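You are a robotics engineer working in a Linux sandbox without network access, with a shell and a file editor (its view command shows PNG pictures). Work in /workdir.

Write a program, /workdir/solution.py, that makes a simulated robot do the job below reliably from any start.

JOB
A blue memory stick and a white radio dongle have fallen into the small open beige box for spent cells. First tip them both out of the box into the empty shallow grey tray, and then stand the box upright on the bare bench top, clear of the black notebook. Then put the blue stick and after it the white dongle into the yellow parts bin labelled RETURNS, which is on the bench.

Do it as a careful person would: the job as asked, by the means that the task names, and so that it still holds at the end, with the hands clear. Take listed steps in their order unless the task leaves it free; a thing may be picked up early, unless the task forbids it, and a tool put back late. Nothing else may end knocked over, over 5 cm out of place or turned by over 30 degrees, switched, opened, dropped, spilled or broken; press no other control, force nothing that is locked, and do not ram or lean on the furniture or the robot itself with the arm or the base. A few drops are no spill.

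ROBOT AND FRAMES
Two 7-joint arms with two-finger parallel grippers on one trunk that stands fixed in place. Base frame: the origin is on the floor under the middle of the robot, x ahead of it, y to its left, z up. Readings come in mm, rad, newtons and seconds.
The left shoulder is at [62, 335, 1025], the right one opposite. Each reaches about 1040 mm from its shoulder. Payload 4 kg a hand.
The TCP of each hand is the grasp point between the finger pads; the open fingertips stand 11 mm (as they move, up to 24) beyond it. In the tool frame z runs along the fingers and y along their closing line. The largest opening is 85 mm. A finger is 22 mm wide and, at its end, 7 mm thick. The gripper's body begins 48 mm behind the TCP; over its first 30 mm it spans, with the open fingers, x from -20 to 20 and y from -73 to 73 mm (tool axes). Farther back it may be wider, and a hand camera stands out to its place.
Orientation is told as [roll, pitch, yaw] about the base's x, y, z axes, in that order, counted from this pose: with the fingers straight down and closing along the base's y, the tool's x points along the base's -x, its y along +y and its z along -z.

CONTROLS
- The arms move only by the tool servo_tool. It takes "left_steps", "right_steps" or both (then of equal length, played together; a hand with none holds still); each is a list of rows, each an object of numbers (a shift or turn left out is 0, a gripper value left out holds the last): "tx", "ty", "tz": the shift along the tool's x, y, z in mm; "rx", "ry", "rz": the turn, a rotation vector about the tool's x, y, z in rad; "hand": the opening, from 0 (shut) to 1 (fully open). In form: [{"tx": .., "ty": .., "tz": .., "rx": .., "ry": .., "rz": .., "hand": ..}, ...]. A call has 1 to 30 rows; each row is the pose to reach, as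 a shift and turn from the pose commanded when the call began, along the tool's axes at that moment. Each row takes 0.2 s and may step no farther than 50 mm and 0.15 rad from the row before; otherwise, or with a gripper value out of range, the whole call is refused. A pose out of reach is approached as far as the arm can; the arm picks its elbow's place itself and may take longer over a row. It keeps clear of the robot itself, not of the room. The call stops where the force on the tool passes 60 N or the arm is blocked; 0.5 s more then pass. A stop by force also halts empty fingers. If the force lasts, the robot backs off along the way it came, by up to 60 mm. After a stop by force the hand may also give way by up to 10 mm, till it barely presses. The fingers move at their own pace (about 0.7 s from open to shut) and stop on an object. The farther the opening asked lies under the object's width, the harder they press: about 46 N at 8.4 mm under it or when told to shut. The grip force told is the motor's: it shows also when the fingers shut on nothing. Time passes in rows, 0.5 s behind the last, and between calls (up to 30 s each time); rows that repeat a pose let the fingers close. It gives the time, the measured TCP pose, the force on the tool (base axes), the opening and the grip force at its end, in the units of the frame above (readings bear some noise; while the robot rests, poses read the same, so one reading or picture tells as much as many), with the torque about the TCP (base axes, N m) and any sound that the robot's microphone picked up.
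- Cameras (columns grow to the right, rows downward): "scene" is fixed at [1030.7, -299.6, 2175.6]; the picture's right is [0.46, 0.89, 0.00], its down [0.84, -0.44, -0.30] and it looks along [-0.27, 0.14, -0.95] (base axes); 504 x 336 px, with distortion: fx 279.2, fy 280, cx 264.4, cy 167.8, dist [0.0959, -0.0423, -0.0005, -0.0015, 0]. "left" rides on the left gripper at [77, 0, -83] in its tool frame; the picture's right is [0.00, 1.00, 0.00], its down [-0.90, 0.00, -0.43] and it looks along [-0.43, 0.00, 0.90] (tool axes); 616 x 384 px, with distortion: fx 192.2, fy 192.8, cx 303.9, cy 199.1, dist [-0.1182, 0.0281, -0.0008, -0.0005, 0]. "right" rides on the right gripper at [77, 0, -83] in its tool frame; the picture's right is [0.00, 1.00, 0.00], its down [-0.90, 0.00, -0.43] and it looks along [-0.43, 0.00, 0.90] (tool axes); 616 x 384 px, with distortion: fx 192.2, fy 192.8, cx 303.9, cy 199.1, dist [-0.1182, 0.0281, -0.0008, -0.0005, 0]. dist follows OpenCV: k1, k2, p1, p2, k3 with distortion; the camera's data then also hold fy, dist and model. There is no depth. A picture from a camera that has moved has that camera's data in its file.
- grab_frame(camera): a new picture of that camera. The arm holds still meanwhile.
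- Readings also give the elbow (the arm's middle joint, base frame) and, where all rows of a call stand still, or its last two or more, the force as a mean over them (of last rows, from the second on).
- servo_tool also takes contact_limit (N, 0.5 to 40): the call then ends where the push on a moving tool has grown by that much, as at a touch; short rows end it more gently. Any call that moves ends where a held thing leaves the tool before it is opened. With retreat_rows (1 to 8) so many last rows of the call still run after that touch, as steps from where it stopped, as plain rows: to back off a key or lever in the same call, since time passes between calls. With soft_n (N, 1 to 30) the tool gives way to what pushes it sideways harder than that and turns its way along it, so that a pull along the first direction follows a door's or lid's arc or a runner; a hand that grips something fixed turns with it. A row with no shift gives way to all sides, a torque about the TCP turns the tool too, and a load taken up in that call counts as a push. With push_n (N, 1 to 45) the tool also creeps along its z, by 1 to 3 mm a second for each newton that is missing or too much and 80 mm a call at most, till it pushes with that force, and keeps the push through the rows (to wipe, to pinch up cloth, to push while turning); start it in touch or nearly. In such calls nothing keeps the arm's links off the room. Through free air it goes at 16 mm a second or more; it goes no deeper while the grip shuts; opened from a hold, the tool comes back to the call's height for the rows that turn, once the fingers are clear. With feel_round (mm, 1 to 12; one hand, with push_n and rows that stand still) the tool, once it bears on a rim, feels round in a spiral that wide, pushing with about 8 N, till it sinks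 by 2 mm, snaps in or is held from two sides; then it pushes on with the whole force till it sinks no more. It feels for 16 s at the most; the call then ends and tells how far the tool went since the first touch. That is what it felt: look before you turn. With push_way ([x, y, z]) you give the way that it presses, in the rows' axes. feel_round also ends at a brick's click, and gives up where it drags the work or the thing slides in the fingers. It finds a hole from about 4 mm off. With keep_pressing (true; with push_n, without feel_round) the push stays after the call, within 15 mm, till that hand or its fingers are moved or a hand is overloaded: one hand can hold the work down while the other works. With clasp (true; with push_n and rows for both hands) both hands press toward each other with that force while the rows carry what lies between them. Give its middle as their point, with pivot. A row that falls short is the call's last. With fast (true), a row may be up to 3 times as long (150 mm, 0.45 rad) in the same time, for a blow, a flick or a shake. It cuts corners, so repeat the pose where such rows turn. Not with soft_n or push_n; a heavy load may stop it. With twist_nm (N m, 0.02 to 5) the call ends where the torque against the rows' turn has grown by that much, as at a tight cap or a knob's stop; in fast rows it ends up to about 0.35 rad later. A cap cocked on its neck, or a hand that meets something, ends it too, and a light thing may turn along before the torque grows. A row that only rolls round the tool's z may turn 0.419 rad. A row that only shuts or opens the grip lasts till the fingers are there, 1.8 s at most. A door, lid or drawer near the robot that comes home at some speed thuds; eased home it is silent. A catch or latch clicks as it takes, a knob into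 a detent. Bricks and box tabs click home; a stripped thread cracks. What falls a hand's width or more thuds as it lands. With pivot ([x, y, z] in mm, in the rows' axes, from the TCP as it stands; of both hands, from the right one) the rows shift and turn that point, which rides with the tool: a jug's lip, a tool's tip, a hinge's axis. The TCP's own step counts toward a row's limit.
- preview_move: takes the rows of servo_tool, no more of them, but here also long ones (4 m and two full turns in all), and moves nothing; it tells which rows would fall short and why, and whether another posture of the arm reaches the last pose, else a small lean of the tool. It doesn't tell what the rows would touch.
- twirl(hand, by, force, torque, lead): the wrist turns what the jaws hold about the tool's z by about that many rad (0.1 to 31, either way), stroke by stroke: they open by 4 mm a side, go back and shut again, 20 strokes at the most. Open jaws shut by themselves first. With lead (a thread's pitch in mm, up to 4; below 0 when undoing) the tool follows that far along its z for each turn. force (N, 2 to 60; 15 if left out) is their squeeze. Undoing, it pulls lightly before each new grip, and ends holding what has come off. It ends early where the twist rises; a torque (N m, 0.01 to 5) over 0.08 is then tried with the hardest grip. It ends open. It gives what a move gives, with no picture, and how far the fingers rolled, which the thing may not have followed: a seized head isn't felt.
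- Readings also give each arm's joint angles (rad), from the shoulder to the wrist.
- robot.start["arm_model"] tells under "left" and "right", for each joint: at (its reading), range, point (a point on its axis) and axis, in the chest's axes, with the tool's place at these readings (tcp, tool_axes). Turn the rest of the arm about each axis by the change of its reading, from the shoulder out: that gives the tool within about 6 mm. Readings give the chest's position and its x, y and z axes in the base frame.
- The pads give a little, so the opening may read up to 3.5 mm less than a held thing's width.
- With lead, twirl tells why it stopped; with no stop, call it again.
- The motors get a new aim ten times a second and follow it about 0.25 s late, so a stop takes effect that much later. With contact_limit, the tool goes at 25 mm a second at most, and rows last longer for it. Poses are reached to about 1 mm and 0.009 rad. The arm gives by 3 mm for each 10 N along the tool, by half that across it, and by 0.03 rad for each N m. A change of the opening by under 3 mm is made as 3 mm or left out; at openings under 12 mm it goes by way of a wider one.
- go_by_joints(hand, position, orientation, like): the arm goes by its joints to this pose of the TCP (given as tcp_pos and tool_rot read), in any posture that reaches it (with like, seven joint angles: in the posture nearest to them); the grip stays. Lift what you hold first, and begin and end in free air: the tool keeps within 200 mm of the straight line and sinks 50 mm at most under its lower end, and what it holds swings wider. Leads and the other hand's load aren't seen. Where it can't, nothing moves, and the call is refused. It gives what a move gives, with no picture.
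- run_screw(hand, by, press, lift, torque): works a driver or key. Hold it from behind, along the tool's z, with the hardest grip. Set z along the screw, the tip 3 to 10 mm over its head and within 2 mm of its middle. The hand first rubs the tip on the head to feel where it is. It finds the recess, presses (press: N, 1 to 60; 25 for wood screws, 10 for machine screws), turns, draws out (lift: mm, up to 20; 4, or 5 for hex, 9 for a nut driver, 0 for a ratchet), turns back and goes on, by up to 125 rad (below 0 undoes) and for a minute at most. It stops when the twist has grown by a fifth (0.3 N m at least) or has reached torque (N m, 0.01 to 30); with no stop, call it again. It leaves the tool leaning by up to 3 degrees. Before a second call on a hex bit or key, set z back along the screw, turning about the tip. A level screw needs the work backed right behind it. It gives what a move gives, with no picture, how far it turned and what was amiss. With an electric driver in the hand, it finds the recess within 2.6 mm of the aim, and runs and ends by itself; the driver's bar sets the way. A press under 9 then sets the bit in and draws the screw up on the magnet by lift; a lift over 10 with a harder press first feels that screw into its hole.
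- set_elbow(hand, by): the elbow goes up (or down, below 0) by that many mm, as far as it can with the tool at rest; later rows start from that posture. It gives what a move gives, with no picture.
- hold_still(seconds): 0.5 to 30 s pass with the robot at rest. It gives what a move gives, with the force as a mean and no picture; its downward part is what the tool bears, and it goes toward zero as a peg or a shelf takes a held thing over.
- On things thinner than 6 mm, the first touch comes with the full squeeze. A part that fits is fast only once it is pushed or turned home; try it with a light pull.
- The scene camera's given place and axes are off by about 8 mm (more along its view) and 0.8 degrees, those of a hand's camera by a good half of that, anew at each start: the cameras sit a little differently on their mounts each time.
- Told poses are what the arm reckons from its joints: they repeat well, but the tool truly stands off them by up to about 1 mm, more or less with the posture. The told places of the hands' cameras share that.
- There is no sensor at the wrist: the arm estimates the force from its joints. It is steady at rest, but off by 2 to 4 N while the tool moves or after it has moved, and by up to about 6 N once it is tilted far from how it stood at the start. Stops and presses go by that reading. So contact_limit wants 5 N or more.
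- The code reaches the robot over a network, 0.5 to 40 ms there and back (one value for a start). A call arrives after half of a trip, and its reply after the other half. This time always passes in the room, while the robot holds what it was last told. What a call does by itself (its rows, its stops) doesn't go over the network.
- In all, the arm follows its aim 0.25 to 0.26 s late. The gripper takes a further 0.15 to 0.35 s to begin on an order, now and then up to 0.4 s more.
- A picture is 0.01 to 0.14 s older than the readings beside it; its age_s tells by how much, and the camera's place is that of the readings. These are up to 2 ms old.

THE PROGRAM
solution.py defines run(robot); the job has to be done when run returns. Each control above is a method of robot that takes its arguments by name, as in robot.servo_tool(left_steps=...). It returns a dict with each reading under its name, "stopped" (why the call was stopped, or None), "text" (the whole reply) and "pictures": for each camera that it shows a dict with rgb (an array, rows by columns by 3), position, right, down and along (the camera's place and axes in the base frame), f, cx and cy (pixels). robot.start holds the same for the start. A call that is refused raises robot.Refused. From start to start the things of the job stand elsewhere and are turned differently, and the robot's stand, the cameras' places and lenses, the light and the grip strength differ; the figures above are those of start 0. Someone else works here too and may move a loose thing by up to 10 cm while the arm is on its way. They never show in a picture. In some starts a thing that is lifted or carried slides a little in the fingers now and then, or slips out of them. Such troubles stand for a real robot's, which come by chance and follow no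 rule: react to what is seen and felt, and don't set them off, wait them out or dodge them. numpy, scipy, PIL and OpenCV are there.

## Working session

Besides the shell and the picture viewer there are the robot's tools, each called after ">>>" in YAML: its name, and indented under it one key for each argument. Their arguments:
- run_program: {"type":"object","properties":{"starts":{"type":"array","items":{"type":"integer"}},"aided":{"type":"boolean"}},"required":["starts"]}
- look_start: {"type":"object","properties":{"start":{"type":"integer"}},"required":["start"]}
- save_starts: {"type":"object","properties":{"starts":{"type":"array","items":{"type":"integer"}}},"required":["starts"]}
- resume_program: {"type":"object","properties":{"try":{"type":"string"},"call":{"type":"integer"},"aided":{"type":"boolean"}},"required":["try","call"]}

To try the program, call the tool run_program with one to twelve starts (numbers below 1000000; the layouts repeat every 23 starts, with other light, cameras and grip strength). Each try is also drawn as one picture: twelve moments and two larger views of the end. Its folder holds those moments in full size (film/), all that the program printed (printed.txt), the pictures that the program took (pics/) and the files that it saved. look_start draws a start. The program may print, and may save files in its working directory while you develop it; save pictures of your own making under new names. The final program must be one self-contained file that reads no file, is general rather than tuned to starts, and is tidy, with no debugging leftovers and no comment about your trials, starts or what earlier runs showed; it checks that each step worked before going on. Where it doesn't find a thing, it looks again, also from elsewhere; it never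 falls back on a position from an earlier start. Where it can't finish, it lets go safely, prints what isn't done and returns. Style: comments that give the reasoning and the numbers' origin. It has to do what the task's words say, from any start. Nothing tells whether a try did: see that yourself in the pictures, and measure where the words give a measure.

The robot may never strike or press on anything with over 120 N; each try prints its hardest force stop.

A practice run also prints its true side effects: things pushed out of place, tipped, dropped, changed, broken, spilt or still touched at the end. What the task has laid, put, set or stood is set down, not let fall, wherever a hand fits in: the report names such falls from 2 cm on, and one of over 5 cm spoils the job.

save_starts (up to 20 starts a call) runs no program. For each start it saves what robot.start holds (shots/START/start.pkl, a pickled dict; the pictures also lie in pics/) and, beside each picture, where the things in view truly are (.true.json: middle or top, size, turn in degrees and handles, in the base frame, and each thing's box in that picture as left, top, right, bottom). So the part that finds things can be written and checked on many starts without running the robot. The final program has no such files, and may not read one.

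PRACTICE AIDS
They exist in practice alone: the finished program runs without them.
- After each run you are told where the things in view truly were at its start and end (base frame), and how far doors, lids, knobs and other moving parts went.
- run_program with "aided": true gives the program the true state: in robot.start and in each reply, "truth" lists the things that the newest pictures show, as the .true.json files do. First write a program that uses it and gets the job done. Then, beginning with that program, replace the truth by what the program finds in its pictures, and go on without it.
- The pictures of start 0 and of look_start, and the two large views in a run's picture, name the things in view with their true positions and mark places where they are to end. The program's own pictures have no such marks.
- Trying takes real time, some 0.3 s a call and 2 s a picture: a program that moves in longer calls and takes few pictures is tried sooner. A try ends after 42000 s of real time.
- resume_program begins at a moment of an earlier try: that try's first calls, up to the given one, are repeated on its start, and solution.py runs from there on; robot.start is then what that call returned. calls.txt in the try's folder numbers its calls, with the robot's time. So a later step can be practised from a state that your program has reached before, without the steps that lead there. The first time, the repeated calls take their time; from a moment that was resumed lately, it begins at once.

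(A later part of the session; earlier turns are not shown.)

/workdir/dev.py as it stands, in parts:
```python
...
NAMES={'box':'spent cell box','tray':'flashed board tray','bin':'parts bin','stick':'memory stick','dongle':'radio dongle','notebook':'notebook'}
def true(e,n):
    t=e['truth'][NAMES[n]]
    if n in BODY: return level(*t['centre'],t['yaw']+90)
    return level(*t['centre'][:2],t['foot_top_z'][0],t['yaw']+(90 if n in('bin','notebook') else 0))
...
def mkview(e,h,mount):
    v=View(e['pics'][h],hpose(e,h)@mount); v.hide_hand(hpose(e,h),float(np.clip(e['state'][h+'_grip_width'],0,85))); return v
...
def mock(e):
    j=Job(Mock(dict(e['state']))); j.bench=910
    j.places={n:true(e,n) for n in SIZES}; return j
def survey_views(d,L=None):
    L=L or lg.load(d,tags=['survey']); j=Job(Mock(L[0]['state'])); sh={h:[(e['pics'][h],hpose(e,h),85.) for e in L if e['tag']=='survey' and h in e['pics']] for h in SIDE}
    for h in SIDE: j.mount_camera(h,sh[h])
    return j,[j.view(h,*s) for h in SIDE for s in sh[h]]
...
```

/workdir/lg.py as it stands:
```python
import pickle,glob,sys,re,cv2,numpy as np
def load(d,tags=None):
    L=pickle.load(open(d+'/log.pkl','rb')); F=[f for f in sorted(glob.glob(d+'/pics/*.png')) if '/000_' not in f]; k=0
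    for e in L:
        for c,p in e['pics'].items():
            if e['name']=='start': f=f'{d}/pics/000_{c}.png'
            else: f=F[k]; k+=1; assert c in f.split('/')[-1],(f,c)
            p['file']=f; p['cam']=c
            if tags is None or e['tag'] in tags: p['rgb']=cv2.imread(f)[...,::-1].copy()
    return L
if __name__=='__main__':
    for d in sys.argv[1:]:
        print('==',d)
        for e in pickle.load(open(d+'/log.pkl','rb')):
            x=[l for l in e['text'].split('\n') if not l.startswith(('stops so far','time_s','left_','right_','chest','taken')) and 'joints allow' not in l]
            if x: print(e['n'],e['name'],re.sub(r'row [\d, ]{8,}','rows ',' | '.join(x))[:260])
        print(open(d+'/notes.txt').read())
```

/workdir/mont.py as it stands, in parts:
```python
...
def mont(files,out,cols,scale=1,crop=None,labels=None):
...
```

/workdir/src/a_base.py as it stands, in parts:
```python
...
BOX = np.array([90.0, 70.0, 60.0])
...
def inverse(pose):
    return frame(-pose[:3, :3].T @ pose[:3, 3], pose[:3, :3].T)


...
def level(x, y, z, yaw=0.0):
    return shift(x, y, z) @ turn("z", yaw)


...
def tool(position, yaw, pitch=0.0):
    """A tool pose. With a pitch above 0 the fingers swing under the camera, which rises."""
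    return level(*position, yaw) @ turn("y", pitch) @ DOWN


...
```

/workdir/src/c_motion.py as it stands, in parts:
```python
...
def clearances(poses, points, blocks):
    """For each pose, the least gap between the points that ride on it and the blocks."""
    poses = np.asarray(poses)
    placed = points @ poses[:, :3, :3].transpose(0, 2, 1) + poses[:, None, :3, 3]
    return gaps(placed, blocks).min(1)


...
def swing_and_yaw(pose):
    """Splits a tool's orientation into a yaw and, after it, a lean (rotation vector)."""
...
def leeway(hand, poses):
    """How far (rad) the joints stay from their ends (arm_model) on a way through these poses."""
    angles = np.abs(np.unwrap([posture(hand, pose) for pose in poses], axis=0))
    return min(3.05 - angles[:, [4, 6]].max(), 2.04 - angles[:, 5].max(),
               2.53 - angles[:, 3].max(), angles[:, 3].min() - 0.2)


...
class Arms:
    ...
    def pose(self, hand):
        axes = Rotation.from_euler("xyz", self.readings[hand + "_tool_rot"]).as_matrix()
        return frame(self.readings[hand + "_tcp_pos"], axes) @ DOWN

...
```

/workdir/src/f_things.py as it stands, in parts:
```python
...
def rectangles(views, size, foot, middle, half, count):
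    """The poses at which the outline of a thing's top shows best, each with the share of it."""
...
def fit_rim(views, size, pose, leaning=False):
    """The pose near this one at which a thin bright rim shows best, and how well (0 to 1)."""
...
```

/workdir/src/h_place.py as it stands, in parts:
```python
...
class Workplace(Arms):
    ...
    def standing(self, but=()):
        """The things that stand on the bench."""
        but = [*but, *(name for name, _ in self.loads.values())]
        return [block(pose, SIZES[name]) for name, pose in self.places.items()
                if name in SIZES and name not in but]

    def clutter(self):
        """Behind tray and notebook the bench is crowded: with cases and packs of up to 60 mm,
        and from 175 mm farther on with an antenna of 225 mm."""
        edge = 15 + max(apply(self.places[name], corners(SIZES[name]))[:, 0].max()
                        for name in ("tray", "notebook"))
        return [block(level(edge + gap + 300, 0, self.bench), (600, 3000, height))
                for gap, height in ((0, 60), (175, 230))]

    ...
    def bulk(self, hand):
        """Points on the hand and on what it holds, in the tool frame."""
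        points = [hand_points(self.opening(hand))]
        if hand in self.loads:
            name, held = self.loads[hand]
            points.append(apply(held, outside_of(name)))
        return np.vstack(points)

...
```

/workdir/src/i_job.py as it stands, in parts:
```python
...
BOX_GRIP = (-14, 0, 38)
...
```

```bash
cd /workdir && cat > /tmp/v.py <<'E'
from dev import *
d='runs/015_start26'
L=lg.load(d,tags=['box','survey']); j,_=survey_views(d,L)
E=[e for e in L if e['tag']=='box' and e['name']=='grab_frame' and 84<=e['n']<=97]
for grp in (E[:2],E[2:5]):
    views=[mkview(e,'right',j.mounts['right']) for e in grp]; b=true(grp[0],'box')
    print(fit_rim(views,BOX,b)[1],[(p[:3,3].round(),round(s,2)) for p,s in rectangles(views,BOX,910,b[:2,3],np.array([140,140]),3)],[v.pose[:3,3].round() for v in views])
mont.mont([np.clip(e['pics']['right']['rgb'][...,::-1]*1.3,0,255).astype(np.uint8) for e in E[:4]],'m1.png',2,0.9)
for s,lo,hi,h in ((44,42,49,'left'),(43,164,170,'right')):
    L=pickle.load(open(f'runs/015_start{s}/log.pkl','rb'))
    for e in L:
        if lo<=e['n']<=hi and e['name']=='servo_tool': print(s,e['n'],np.round(e['state'][h+'_tcp_pos']),e['state'][h+'_tool_rot'],e['state'][h+'_force'],e['state'][h+'_grip_width'],e['truth'][NAMES['tray']]['centre'],e['truth'][NAMES['dongle']]['centre'])
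E
python3 - < /tmp/v.py
```

```text
0.46610039472579956 [(array([364., 306., 910.]), np.float32(0.37)), (array([364., 324., 910.]), np.float32(0.34)), (array([368., 404., 910.]), np.float32(0.32))] [array([ 325.,  163., 1155.]), array([ 295.,  182., 1154.])]
0.4180789589881897 [(array([470., 392., 910.]), np.float32(0.3)), (array([364., 328., 910.]), np.float32(0.28)), (array([398., 498., 910.]), np.float32(0.26))] [array([ 321.,  118., 1215.]), array([ 211.,  181., 1213.]), array([ 314.,  124., 1215.])]
44 43 [516. 250. 960.] [0.0, -0.873, 0.002] [1.3, -1.0, 0.4] 85.2 [554.0, 29.0, 917.0] [526.0, 250.0, 939.0]
44 44 [516. 250. 960.] [0.0, -0.873, 0.002] [1.2, -1.0, 0.5] 70.0 [554.0, 29.0, 917.0] [529.0, 251.0, 939.0]
44 45 [516. 250. 992.] [0.0, -0.873, 0.002] [1.0, 0.1, -1.4] 70.0 [554.0, 29.0, 917.0] [529.0, 250.0, 971.0]
44 48 [ 611.   -3. 1020.] [0.0, 0.004, 0.007] [1.1, 0.6, 1.1] 70.0 [548.0, 26.0, 917.0] [621.0, -6.0, 937.0]
43 164 [492. -52. 967.] [-0.002, 0.004, 0.379] [0.8, 0.9, 0.1] 28.7 [411.0, -15.0, 917.0] [427.0, -26.0, 918.0]
43 166 [426. -25. 974.] [0.0, 0.0, 1.532] [0.7, 0.7, 0.6] 28.7 [411.0, -15.0, 917.0] [427.0, -26.0, 918.0]
43 167 [427. -25. 956.] [0.002, 0.0, 1.531] [-0.1, -0.2, 1.0] 28.7 [411.0, -15.0, 917.0] [427.0, -26.0, 918.0]
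43 168 [428. -25. 941.] [-0.002, 0.0, 1.539] [-0.4, -0.4, 3.1] 28.7 [411.0, -15.0, 917.0] [427.0, -26.0, 918.0]
43 169 [428. -25. 942.] [-0.007, 0.0, 1.539] [1.3, 0.2, 5.0] 18.8 [406.0, -15.0, 917.0] [428.0, -26.0, 918.0]
43 170 [427. -26. 974.] [0.0, -0.005, 1.538] [0.3, 0.7, -0.8] 18.8 [405.0, -15.0, 917.0] [427.0, -26.0, 951.0]
```

View /workdir/m1.png

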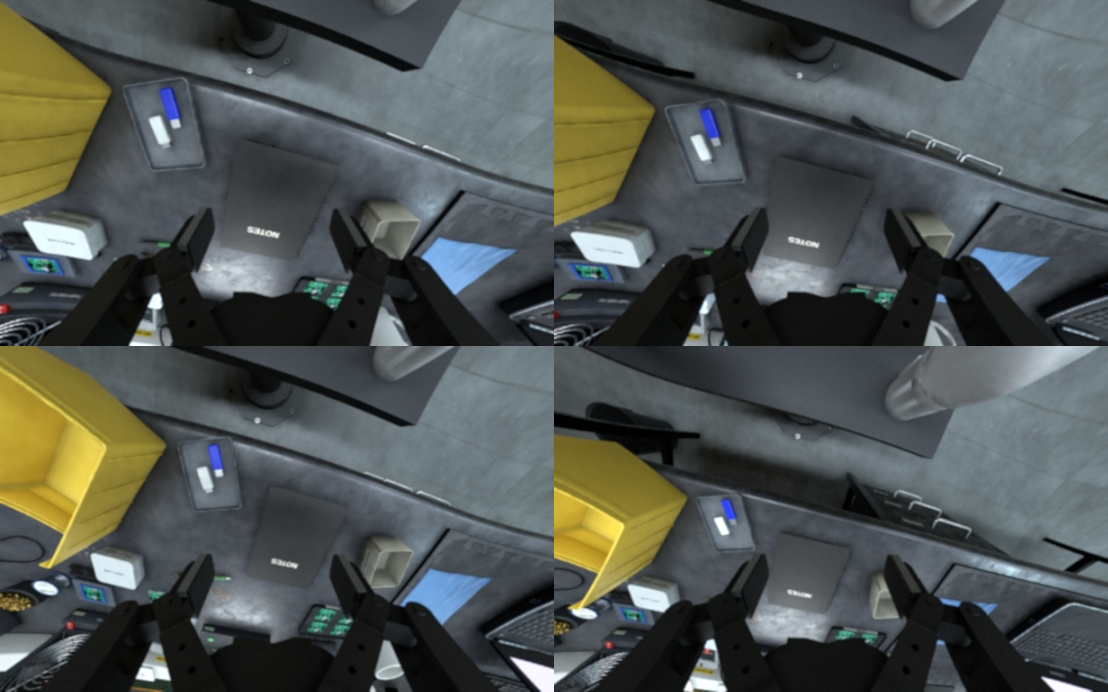

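```bash
cd /workdir && python3 lg.py runs/015_start44 | grep -E '^\[(4[0-9]|5[0-9]|7[0-9]|8[0-9]|9[0-9]|10[0-9])\] (held|see box|pre|grasp|down|spot)|^7[0-9]' | cut -c1-150; cat > /tmp/v.py <<'E'
from dev import *
for s in (38,39,40,41,42,43,44,45,46):
    d=f'runs/015_start{s}'; L=pickle.load(open(d+'/log.pkl','rb'))
    k=[i for i,e in enumerate(L) if e['tag']=='held' and e['n']>70][0]; e=L[k]
    j=mock(e); j.readings=e['state']; grip=tool(BOX_GRIP,0,-48); j.loads['left']=('box',inverse(grip)); hand='left'
    box=j.pose(hand)@inverse(grip); yaw=swing_and_yaw(j.pose(hand))[1]
    up=level(*box[:2,3],950,yaw)@grip
    print(s,round(yaw),'clear',clearances([up],j.bulk(hand),j.standing()).round(),clearances([up],j.bulk(hand),j.clutter()).round(),'lee',round(leeway(hand,[up]),2),[np.round(x['state']['left_tcp_pos']).astype(int).tolist() for x in L[k:k+5] if x['name']=='servo_tool'])
E
python3 - < /tmp/v.py
```

```text
78 servo_tool stopped in row 29 (left hand): the held thing left the tool; the commanded pose is now the measured one
[41] grasp left -50 0
[42] pre 0.53 3.34
[46] held 0.85 2.61 [-1.04, 0.23, -1.22] 0.45
[52] held 0.68 44.33 [-1.66, -0.4, -1.5] 9.07
[55] held 0.63 7.65 [1.05, -5.89, -6.27] 5.49
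[57] held 0.78 2.59 [1.3, -4.66, -3.23] 3.13
[59] held 0.77 2.83 [1.14, -4.71, -1.32] 3.7
[76] held 0.63 1.45 [0.34, 0.18, -3.75] 3.95
[85] see box [-0.77, -0.06, 0.15] 0.4
[91] grasp left -35 180
[92] pre 0.75 1.39
[96] held 0.84 4.83 [-0.01, 0.41, 0.92] 1.18
[100] spot [533.92, 446.62, 910.69] 0.0 579
[101] held 0.71 1.31 [-1.43, 0.88, 1.17] -0.68
[102] down True 0.9
[109] see box [-0.98, 0.26, -0.77] -0.03
38 -103 clear [26.] [120.] lee 0.94 [[471, -61, 987], [565, 431, 983], [564, 433, 946]]
39 137 clear [26.] [7.] lee -0.57 [[490, 352, 1020], [489, 379, 984], [489, 378, 949]]
40 113 clear [26.] [63.] lee -0.53 [[453, 321, 1026], [452, 410, 984], [454, 409, 948]]
41 139 clear [26.] [7.] lee -0.58 [[470, 404, 1022], [466, 456, 985], [462, 459, 953]]
42 127 clear [26.] [40.] lee -0.55 [[489, 301, 1022], [486, 360, 982], [485, 360, 948]]
43 107 clear [26.] [115.] lee -0.31 [[480, 304, 1022], [485, 359, 983], [485, 360, 948]]
44 119 clear [26.] [7.] lee -0.45 [[512, 368, 1090], [513, 368, 1151], [595, 419, 1067]]
45 149 clear [26.] [36.] lee -0.59 [[516, 318, 1064], [516, 318, 1151], [579, 366, 1067]]
46 130 clear [26.] [7.] lee -0.49 [[604, 338, 1062], [599, 412, 986], [598, 412, 951]]
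```

```bash
cd /workdir && cat build.sh && wc -l src/* && cat src/a_base.py src/h_place.py
```

```text
#!/bin/bash
# ./build.sh -> development build; ./build.sh final -> clean build
cd /workdir
if [ "$1" = final ]; then cat src/[a-i]_*.py | grep -v '# dev$' > solution.py
else cat src/[a-i]_*.py src/z_spy.py > solution.py; fi
python3 -m py_compile solution.py && python3 -m pyflakes solution.py 2>/dev/null; wc -l solution.py
cat src/[a-i]_*.py | grep -v '# dev$' | awk 'length>100{n++} END{print n+0, "long lines"}'
  114 src/a_base.py
  259 src/c_motion.py
   40 src/d_plan.py
  131 src/e_camera.py
  247 src/f_things.py
  142 src/g_items.py
  216 src/h_place.py
  479 src/i_job.py
   39 src/z_spy.py
 1667 total
import copy
import itertools

import cv2
import numpy as np
from scipy import fft, ndimage, optimize
from scipy.spatial.transform import Rotation

# ---------------------------------------------------------------------------------------------
# The things, in mm. A thing's frame lies in the middle of its foot (stick and dongle: in the
# middle of the plastic body), with x along its length and z up.
# ---------------------------------------------------------------------------------------------
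BOX = np.array([90.0, 70.0, 60.0])
TRAY = np.array([120.0, 90.0, 14.0])
BIN = np.array([235.0, 150.0, 125.0])
NOTEBOOK = np.array([210.0, 155.0, 13.0])
BODY = {"stick": np.array([40.0, 18.0, 8.0]), "dongle": np.array([38.0, 19.0, 9.0])}
PLUG = {"stick": np.array([12.0, 12.0, 4.5]), "dongle": np.array([7.0, 12.0, 4.5])}     # at +x
TRAY_FLOOR, TRAY_WALL = 4.0, 2.5            # thicknesses
BOX_FLOOR = 4.0
BIN_FLOOR, BIN_WALL = 4.0, 8.0              # the wall is reckoned with its ribs
BIN_FRONT = 68.0                            # height of the low, labelled end (at -x)
BIN_LEDGE = 16.0                            # the hanging ledge on the high end reaches in so far

# ---------------------------------------------------------------------------------------------
# The robot
# ---------------------------------------------------------------------------------------------
SIDE = {"left": 1.0, "right": -1.0}
SHOULDER = {hand: np.array([62.0, 335.0 * side, 1025.0]) for hand, side in SIDE.items()}
WRIST_BACK = 310.0      # from the TCP back to the wrist's bending joint (arm_model)
UPPER_ARM, FOREARM = 421.0, 314.0           # on from there to the shoulder (arm_model)
ARM_REACH = 265.0, 722.0                    # the wrist's distance: elbow nearly shut, straight
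FULL_OPEN = 85.0
FINGER = np.array([22.0, 7.5])              # a fingertip's width and thickness


# ---------------------------------------------------------------------------------------------
# Poses are 4 x 4 matrices; angles are in degrees.
# ---------------------------------------------------------------------------------------------
def frame(position=(0, 0, 0), axes=np.eye(3)):
    pose = np.eye(4)
    pose[:3, :3], pose[:3, 3] = axes, position
    return pose


def shift(x=0.0, y=0.0, z=0.0):
    return frame((x, y, z))


def turn(axis, degrees):
    return frame(axes=Rotation.from_euler(axis, degrees, degrees=True).as_matrix())


def nudge(six):
    """The pose of a shift (mm) and a rotation vector (rad)."""
    return frame(six[:3], cv2.Rodrigues(np.asarray(six[3:], float))[0])


def six_of(pose):
    return np.r_[pose[:3, 3], Rotation.from_matrix(pose[:3, :3]).as_rotvec()]


def inverse(pose):
    return frame(-pose[:3, :3].T @ pose[:3, 3], pose[:3, :3].T)


def apply(pose, points):
    return np.asarray(points, float) @ pose[:3, :3].T + pose[:3, 3]


def level(x, y, z, yaw=0.0):
    return shift(x, y, z) @ turn("z", yaw)


def yaw_of(pose):
    return np.degrees(np.arctan2(pose[1, 0], pose[0, 0]))


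def apart(a, b):
    """Distance (mm) and angle (degrees) between two poses."""
    six = six_of(inverse(a) @ b)
    return np.linalg.norm(six[:3]), np.degrees(np.linalg.norm(six[3:]))


def wrap(degrees, period=360.0):
    return (degrees + period / 2) % period - period / 2


DOWN = frame(axes=np.diag([-1.0, 1.0, -1.0]))       # the tool with its fingers straight down


def tool(position, yaw, pitch=0.0):
    """A tool pose. With a pitch above 0 the fingers swing under the camera, which rises."""
    return level(*position, yaw) @ turn("y", pitch) @ DOWN


def corners(size, middle=(0, 0, 0)):
    signs = np.array([[x, y, z] for x in (-1, 1) for y in (-1, 1) for z in (-1, 1)])
    return signs * np.asarray(size) / 2 + middle


def skin(size, middle=(0, 0, 0), gap=8.0):
    """Points all over the faces of a block."""
    axes = [np.linspace(-s / 2, s / 2, int(np.ceil(s / gap)) + 1) for s in size]
    points = np.stack(np.meshgrid(*axes), -1).reshape(-1, 3)
    return points[(np.abs(points) >= np.asarray(size) / 2 - 1e-6).any(1)] + middle


class Trouble(Exception):
    """A step can't be done; the text tells why."""


class Setback(Trouble):
    """One try at a step has failed, and another may begin with a fresh look."""


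# ---------------------------------------------------------------------------------------------
# Moving about the bench and keeping track of the things on it
# ---------------------------------------------------------------------------------------------
SIZES = {"box": BOX, "tray": TRAY, "bin": BIN, "notebook": NOTEBOOK}
FINDERS = {"box": find_box, "tray": find_tray, "bin": find_bin}
CAMERA = np.array([77.0, 0.0, -83.0])       # a hand camera's place in the tool frame
REST = {hand: tool((420, 620 * side, 1160), 80 * side) for hand, side in SIDE.items()}
RIM_GLOW = 1.0      # the tray's bright rim seems this much higher than it is
TOUCH = 7.0         # N; the force reading is off by up to 4 N while the arm moves
BUMP = 12.0         # N; ends a move that should touch nothing


def outside_of(name):
    """Points all over a thing that a hand may hold; a plug may be at either end of an item."""
    if name == "box":
        return skin(BOX, (0, 0, BOX[2] / 2), 15)
    return skin(BODY[name] + [2 * PLUG[name][0], 0, 0])


class Workplace(Arms):
    """What is known of the bench, and the moves and looks that rest on it."""

    def __init__(self, robot):
        super().__init__(robot)
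        self.mounts = {}        # by hand: the camera's pose in the tool frame
        self.bench = 900.0      # height of the bench top; a usual one until it is measured
        self.bare = None        # the map of the bare bench
        self.places = {}        # by name: where a thing was last known to be
        self.loads = {}         # by hand: the held thing's name and its pose in the tool frame

    def bench_top(self):
        return [block(level(600, 0, self.bench - 100), (2000, 3000, 100))]

    def standing(self, but=()):
        """The things that stand on the bench."""
        but = [*but, *(name for name, _ in self.loads.values())]
        return [block(pose, SIZES[name]) for name, pose in self.places.items()
                if name in SIZES and name not in but]

    def clutter(self):
        """Behind tray and notebook the bench is crowded: with cases and packs of up to 60 mm,
        and from 175 mm farther on with an antenna of 225 mm."""
        edge = 15 + max(apply(self.places[name], corners(SIZES[name]))[:, 0].max()
                        for name in ("tray", "notebook"))
        return [block(level(edge + gap + 300, 0, self.bench), (600, 3000, height))
                for gap, height in ((0, 60), (175, 230))]

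    def other_hand(self, hand):
        """The other hand with its load, and its wrist, with 20 mm to spare."""
        other, = SIDE.keys() - {hand}
        points, blocks = self.bulk(other), []
        for part in (points[points[:, 2] > -180], points[points[:, 2] <= -180]):
            middle = (part.min(0) + part.max(0)) / 2
            blocks.append(solid(self.pose(other) @ shift(*middle), np.ptp(part, axis=0) + 40))
        return blocks

    def obstacles(self, hand):
        return self.bench_top() + self.standing() + self.other_hand(hand)

    def bulk(self, hand):
        """Points on the hand and on what it holds, in the tool frame."""
        points = [hand_points(self.opening(hand))]
        if hand in self.loads:
            name, held = self.loads[hand]
            points.append(apply(held, outside_of(name)))
        return np.vstack(points)

    def lies_in(self, name, container):
        offset = apply(inverse(self.places[container]), self.places[name][:3, 3])
        return bool((np.abs(offset[:2]) < SIZES[container][:2] / 2).all())

    def drive(self, hand, rows, **options):
        """Follows the rows and makes sure of the load. Tells whether a touch ended them."""
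        start = self.pose(hand)
        stopped = self.follow(hand, rows, **options) or ""
        if hand in self.loads and ("left the tool" in stopped or not self.squeezes(hand)):
            # Unless the robot felt it go, it fell before the move began.
            name, held = self.loads.pop(hand)
            fallen = (self.pose(hand) if stopped else start) @ held
            self.places[name] = level(*fallen[:2, 3], self.bench, yaw_of(fallen))
            dbg("slip", name, fallen[:3, 3], np.degrees(np.arccos(fallen[2, 2])), self.opening(hand))  # dev
            raise Setback(f"the {name} slipped out of the fingers")
        if stopped and "contact_limit" not in options:
            raise Setback(f"the {hand} arm was stopped: {stopped}")
        if not stopped and max(apart(self.pose(hand), rows[-1])) > 4:
            raise Setback(f"the {hand} arm fell short of its aim")
        return bool(stopped)

    def slide(self, hand, goal, step=12.0, **options):
        return self.drive(hand, line(self.pose(hand), goal, step), **options)

    def go(self, hand, goal, then=(), avoid=()):
        """Goes to the goal, if there is a free way and the arm can go on through `then`."""
        blocks = self.obstacles(hand) + list(avoid)
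        rows = self.route(hand, goal, self.bulk(hand), blocks, chain([goal, *then]))
        if rows is not None:
            self.drive(hand, rows)
        return rows is not None

    def rest(self, hand):
        """Takes an empty hand straight up until it is over everything, and then to its side."""
        if apart(self.pose(hand), REST[hand])[0] > 5:
            rise = self.bench + 240 - self.pose(hand)[2, 3]
            if rise > 5:
                self.straight(hand, within_reach(hand, shift(z=rise) @ self.pose(hand)))
            self.by_joints(hand, REST[hand])

    def shot(self, hand):
        picture = self.robot.grab_frame(camera=hand)["pictures"][hand]
        return picture, self.pose(hand), self.opening(hand)

    def view(self, hand, picture, pose, opening):
        view = View(picture, pose @ self.mounts[hand])
        view.hide_hand(pose, opening)
        if hand in self.loads:
            name, held = self.loads[hand]
            view.hide(apply(pose @ held, outside_of(name)), 6)
        return view

    def look(self, hand):
        return self.view(hand, *self.shot(hand))

    def look_down(self, hand, place, height, offsets):
        """Views from `height` above a place on the bench, with the camera set back and aside by
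        each of the offsets. Where the hand has no room there, they are taken from higher up."""
        now, points = swing_and_yaw(self.pose(hand))[1], self.bulk(hand)
        turns = sorted(range(-180, 180, 30), key=abs)
        for rise, turned in itertools.product((0, 35, 70, 120), turns):
            over = level(*place[:2], self.bench + height + rise, now + turned) @ DOWN
            poses = [within_reach(hand, over @ shift(*CAMERA * -1) @ shift(x, y), 10 + rise / 2)
                     for x, y in offsets]
            room = clearances(chain([poses[0], *poses]), points, self.obstacles(hand)).min()
            if room > 20 and leeway(hand, poses) > 0.1 and self.go(hand, poses[0], poses[1:]):
                views = [self.look(hand)]
                for pose in poses[1:]:
                    self.slide(hand, pose, ROW_MM)
                    views.append(self.look(hand))
                return views
        raise Setback(f"the {hand} arm finds no way to a place from which to look")

    def locate(self, name, hand):
        """Finds the box, the tray or the bin afresh: round its last place, else from higher up
        and farther round. What is found off to the side gets another look from above. Gives the
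        last views."""
        height = SIZES[name][2] + 180
        close = height, [(0.1 * height, -35), (0.1 * height, 35)], 140
        wide = 300, [(90, -130), (90, 130), (-40, 0)], 280
        pose = self.places[name]
        for _ in range(5):
            height, offsets, half = wide if pose is None else close
            last = self.places[name][:2, 3]
            SPY.tag = name  # dev
            views = self.look_down(hand, last, height, offsets)
            pose = FINDERS[name](views, self.bench, last, np.array([half, half]))
            check(name, pose)  # dev
            if pose is not None:
                self.places[name] = pose
                if half == close[2] and np.hypot(*(pose[:2, 3] - last)) < 60:
                    return views
        raise Trouble(f"I can't find the {name}")

    def bin_seems_moved(self, views):
        seen, _, area = fit_bin(views, [self.places["bin"]])
        dbg("binfit", area, *apart(seen, self.places["bin"]))  # dev
        return area > 3000 and max(apart(seen, self.places["bin"])) > 6

    def survey(self):
        """Looks over the bench with both hands, and from other places if a thing stays unseen."""
        shots = {hand: [] for hand in SIDE}
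        for hand in SIDE:
            self.by_joints(hand, REST[hand])
        for ahead, wider in ((0, 0), (70, 110)):
            for hand, side in SIDE.items():
                # Four yaws show the bench from all sides, and give the calibration four backdrops.
                for x, y, yaw, pitch in ((500, 170, 0, -5), (520, 290, 90, 0),
                                         (470, 200, 180, 10), (500, 50, 255, 0)):
                    place = (x + ahead, 30 + side * (y + wider), 1130)
                    SPY.tag = "survey"  # dev
                    if self.go(hand, within_reach(hand, tool(place, side * yaw, pitch))):
                        shots[hand].append(self.shot(hand))
                self.rest(hand)
            if all(self.mount_camera(hand, shots[hand]) for hand in SIDE) and self.map_bench(
                    [self.view(hand, *shot) for hand in SIDE for shot in shots[hand]]):
                return
        missing = ", ".join(name for name in SIZES if name not in self.places)
        raise Trouble(f"I can't make out these things: {missing}")

    def mount_camera(self, hand, shots):
        if len(shots) < 3:
            return False
        picture, pose, _ = shots[0]
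        axes = Rotation.from_matrix(np.transpose([picture[k] for k in ("right", "down", "along")]))
        told = inverse(pose) @ frame(picture["position"], axes.as_matrix())
        self.mounts[hand], score = calibrate([shot[0] for shot in shots], told)
        dbg("mount", hand, score)  # dev
        return score > 0.3      # about 0.6 when it has found the gripper, 0.15 when not

    def map_bench(self, views):
        """Searches the part of the bench that the arms can work on; tells whether all is there."""
        middle, half = np.array([520.0, 0.0]), np.array([220.0, 600.0])
        self.bench, self.places = bench_height(views, middle, half - [50, 200]), {}
        for name, find in (("tray", find_tray), ("bin", find_bin), ("box", find_box),
                           ("notebook", find_notebook)):
            pose = find(views, self.bench, middle, half)
            check(name, pose)  # dev
            if pose is None:
                return False
            self.places[name] = pose
            if name == "tray":
                self.bench = pose[2, 3] - RIM_GLOW
            elif name == "box":     # it stands on the notebook or near it
                middle, half = pose[:2, 3], np.array([170.0, 170.0])
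        self.bare = bare_bench(views, self.bench, self.places["notebook"])
        return True
```

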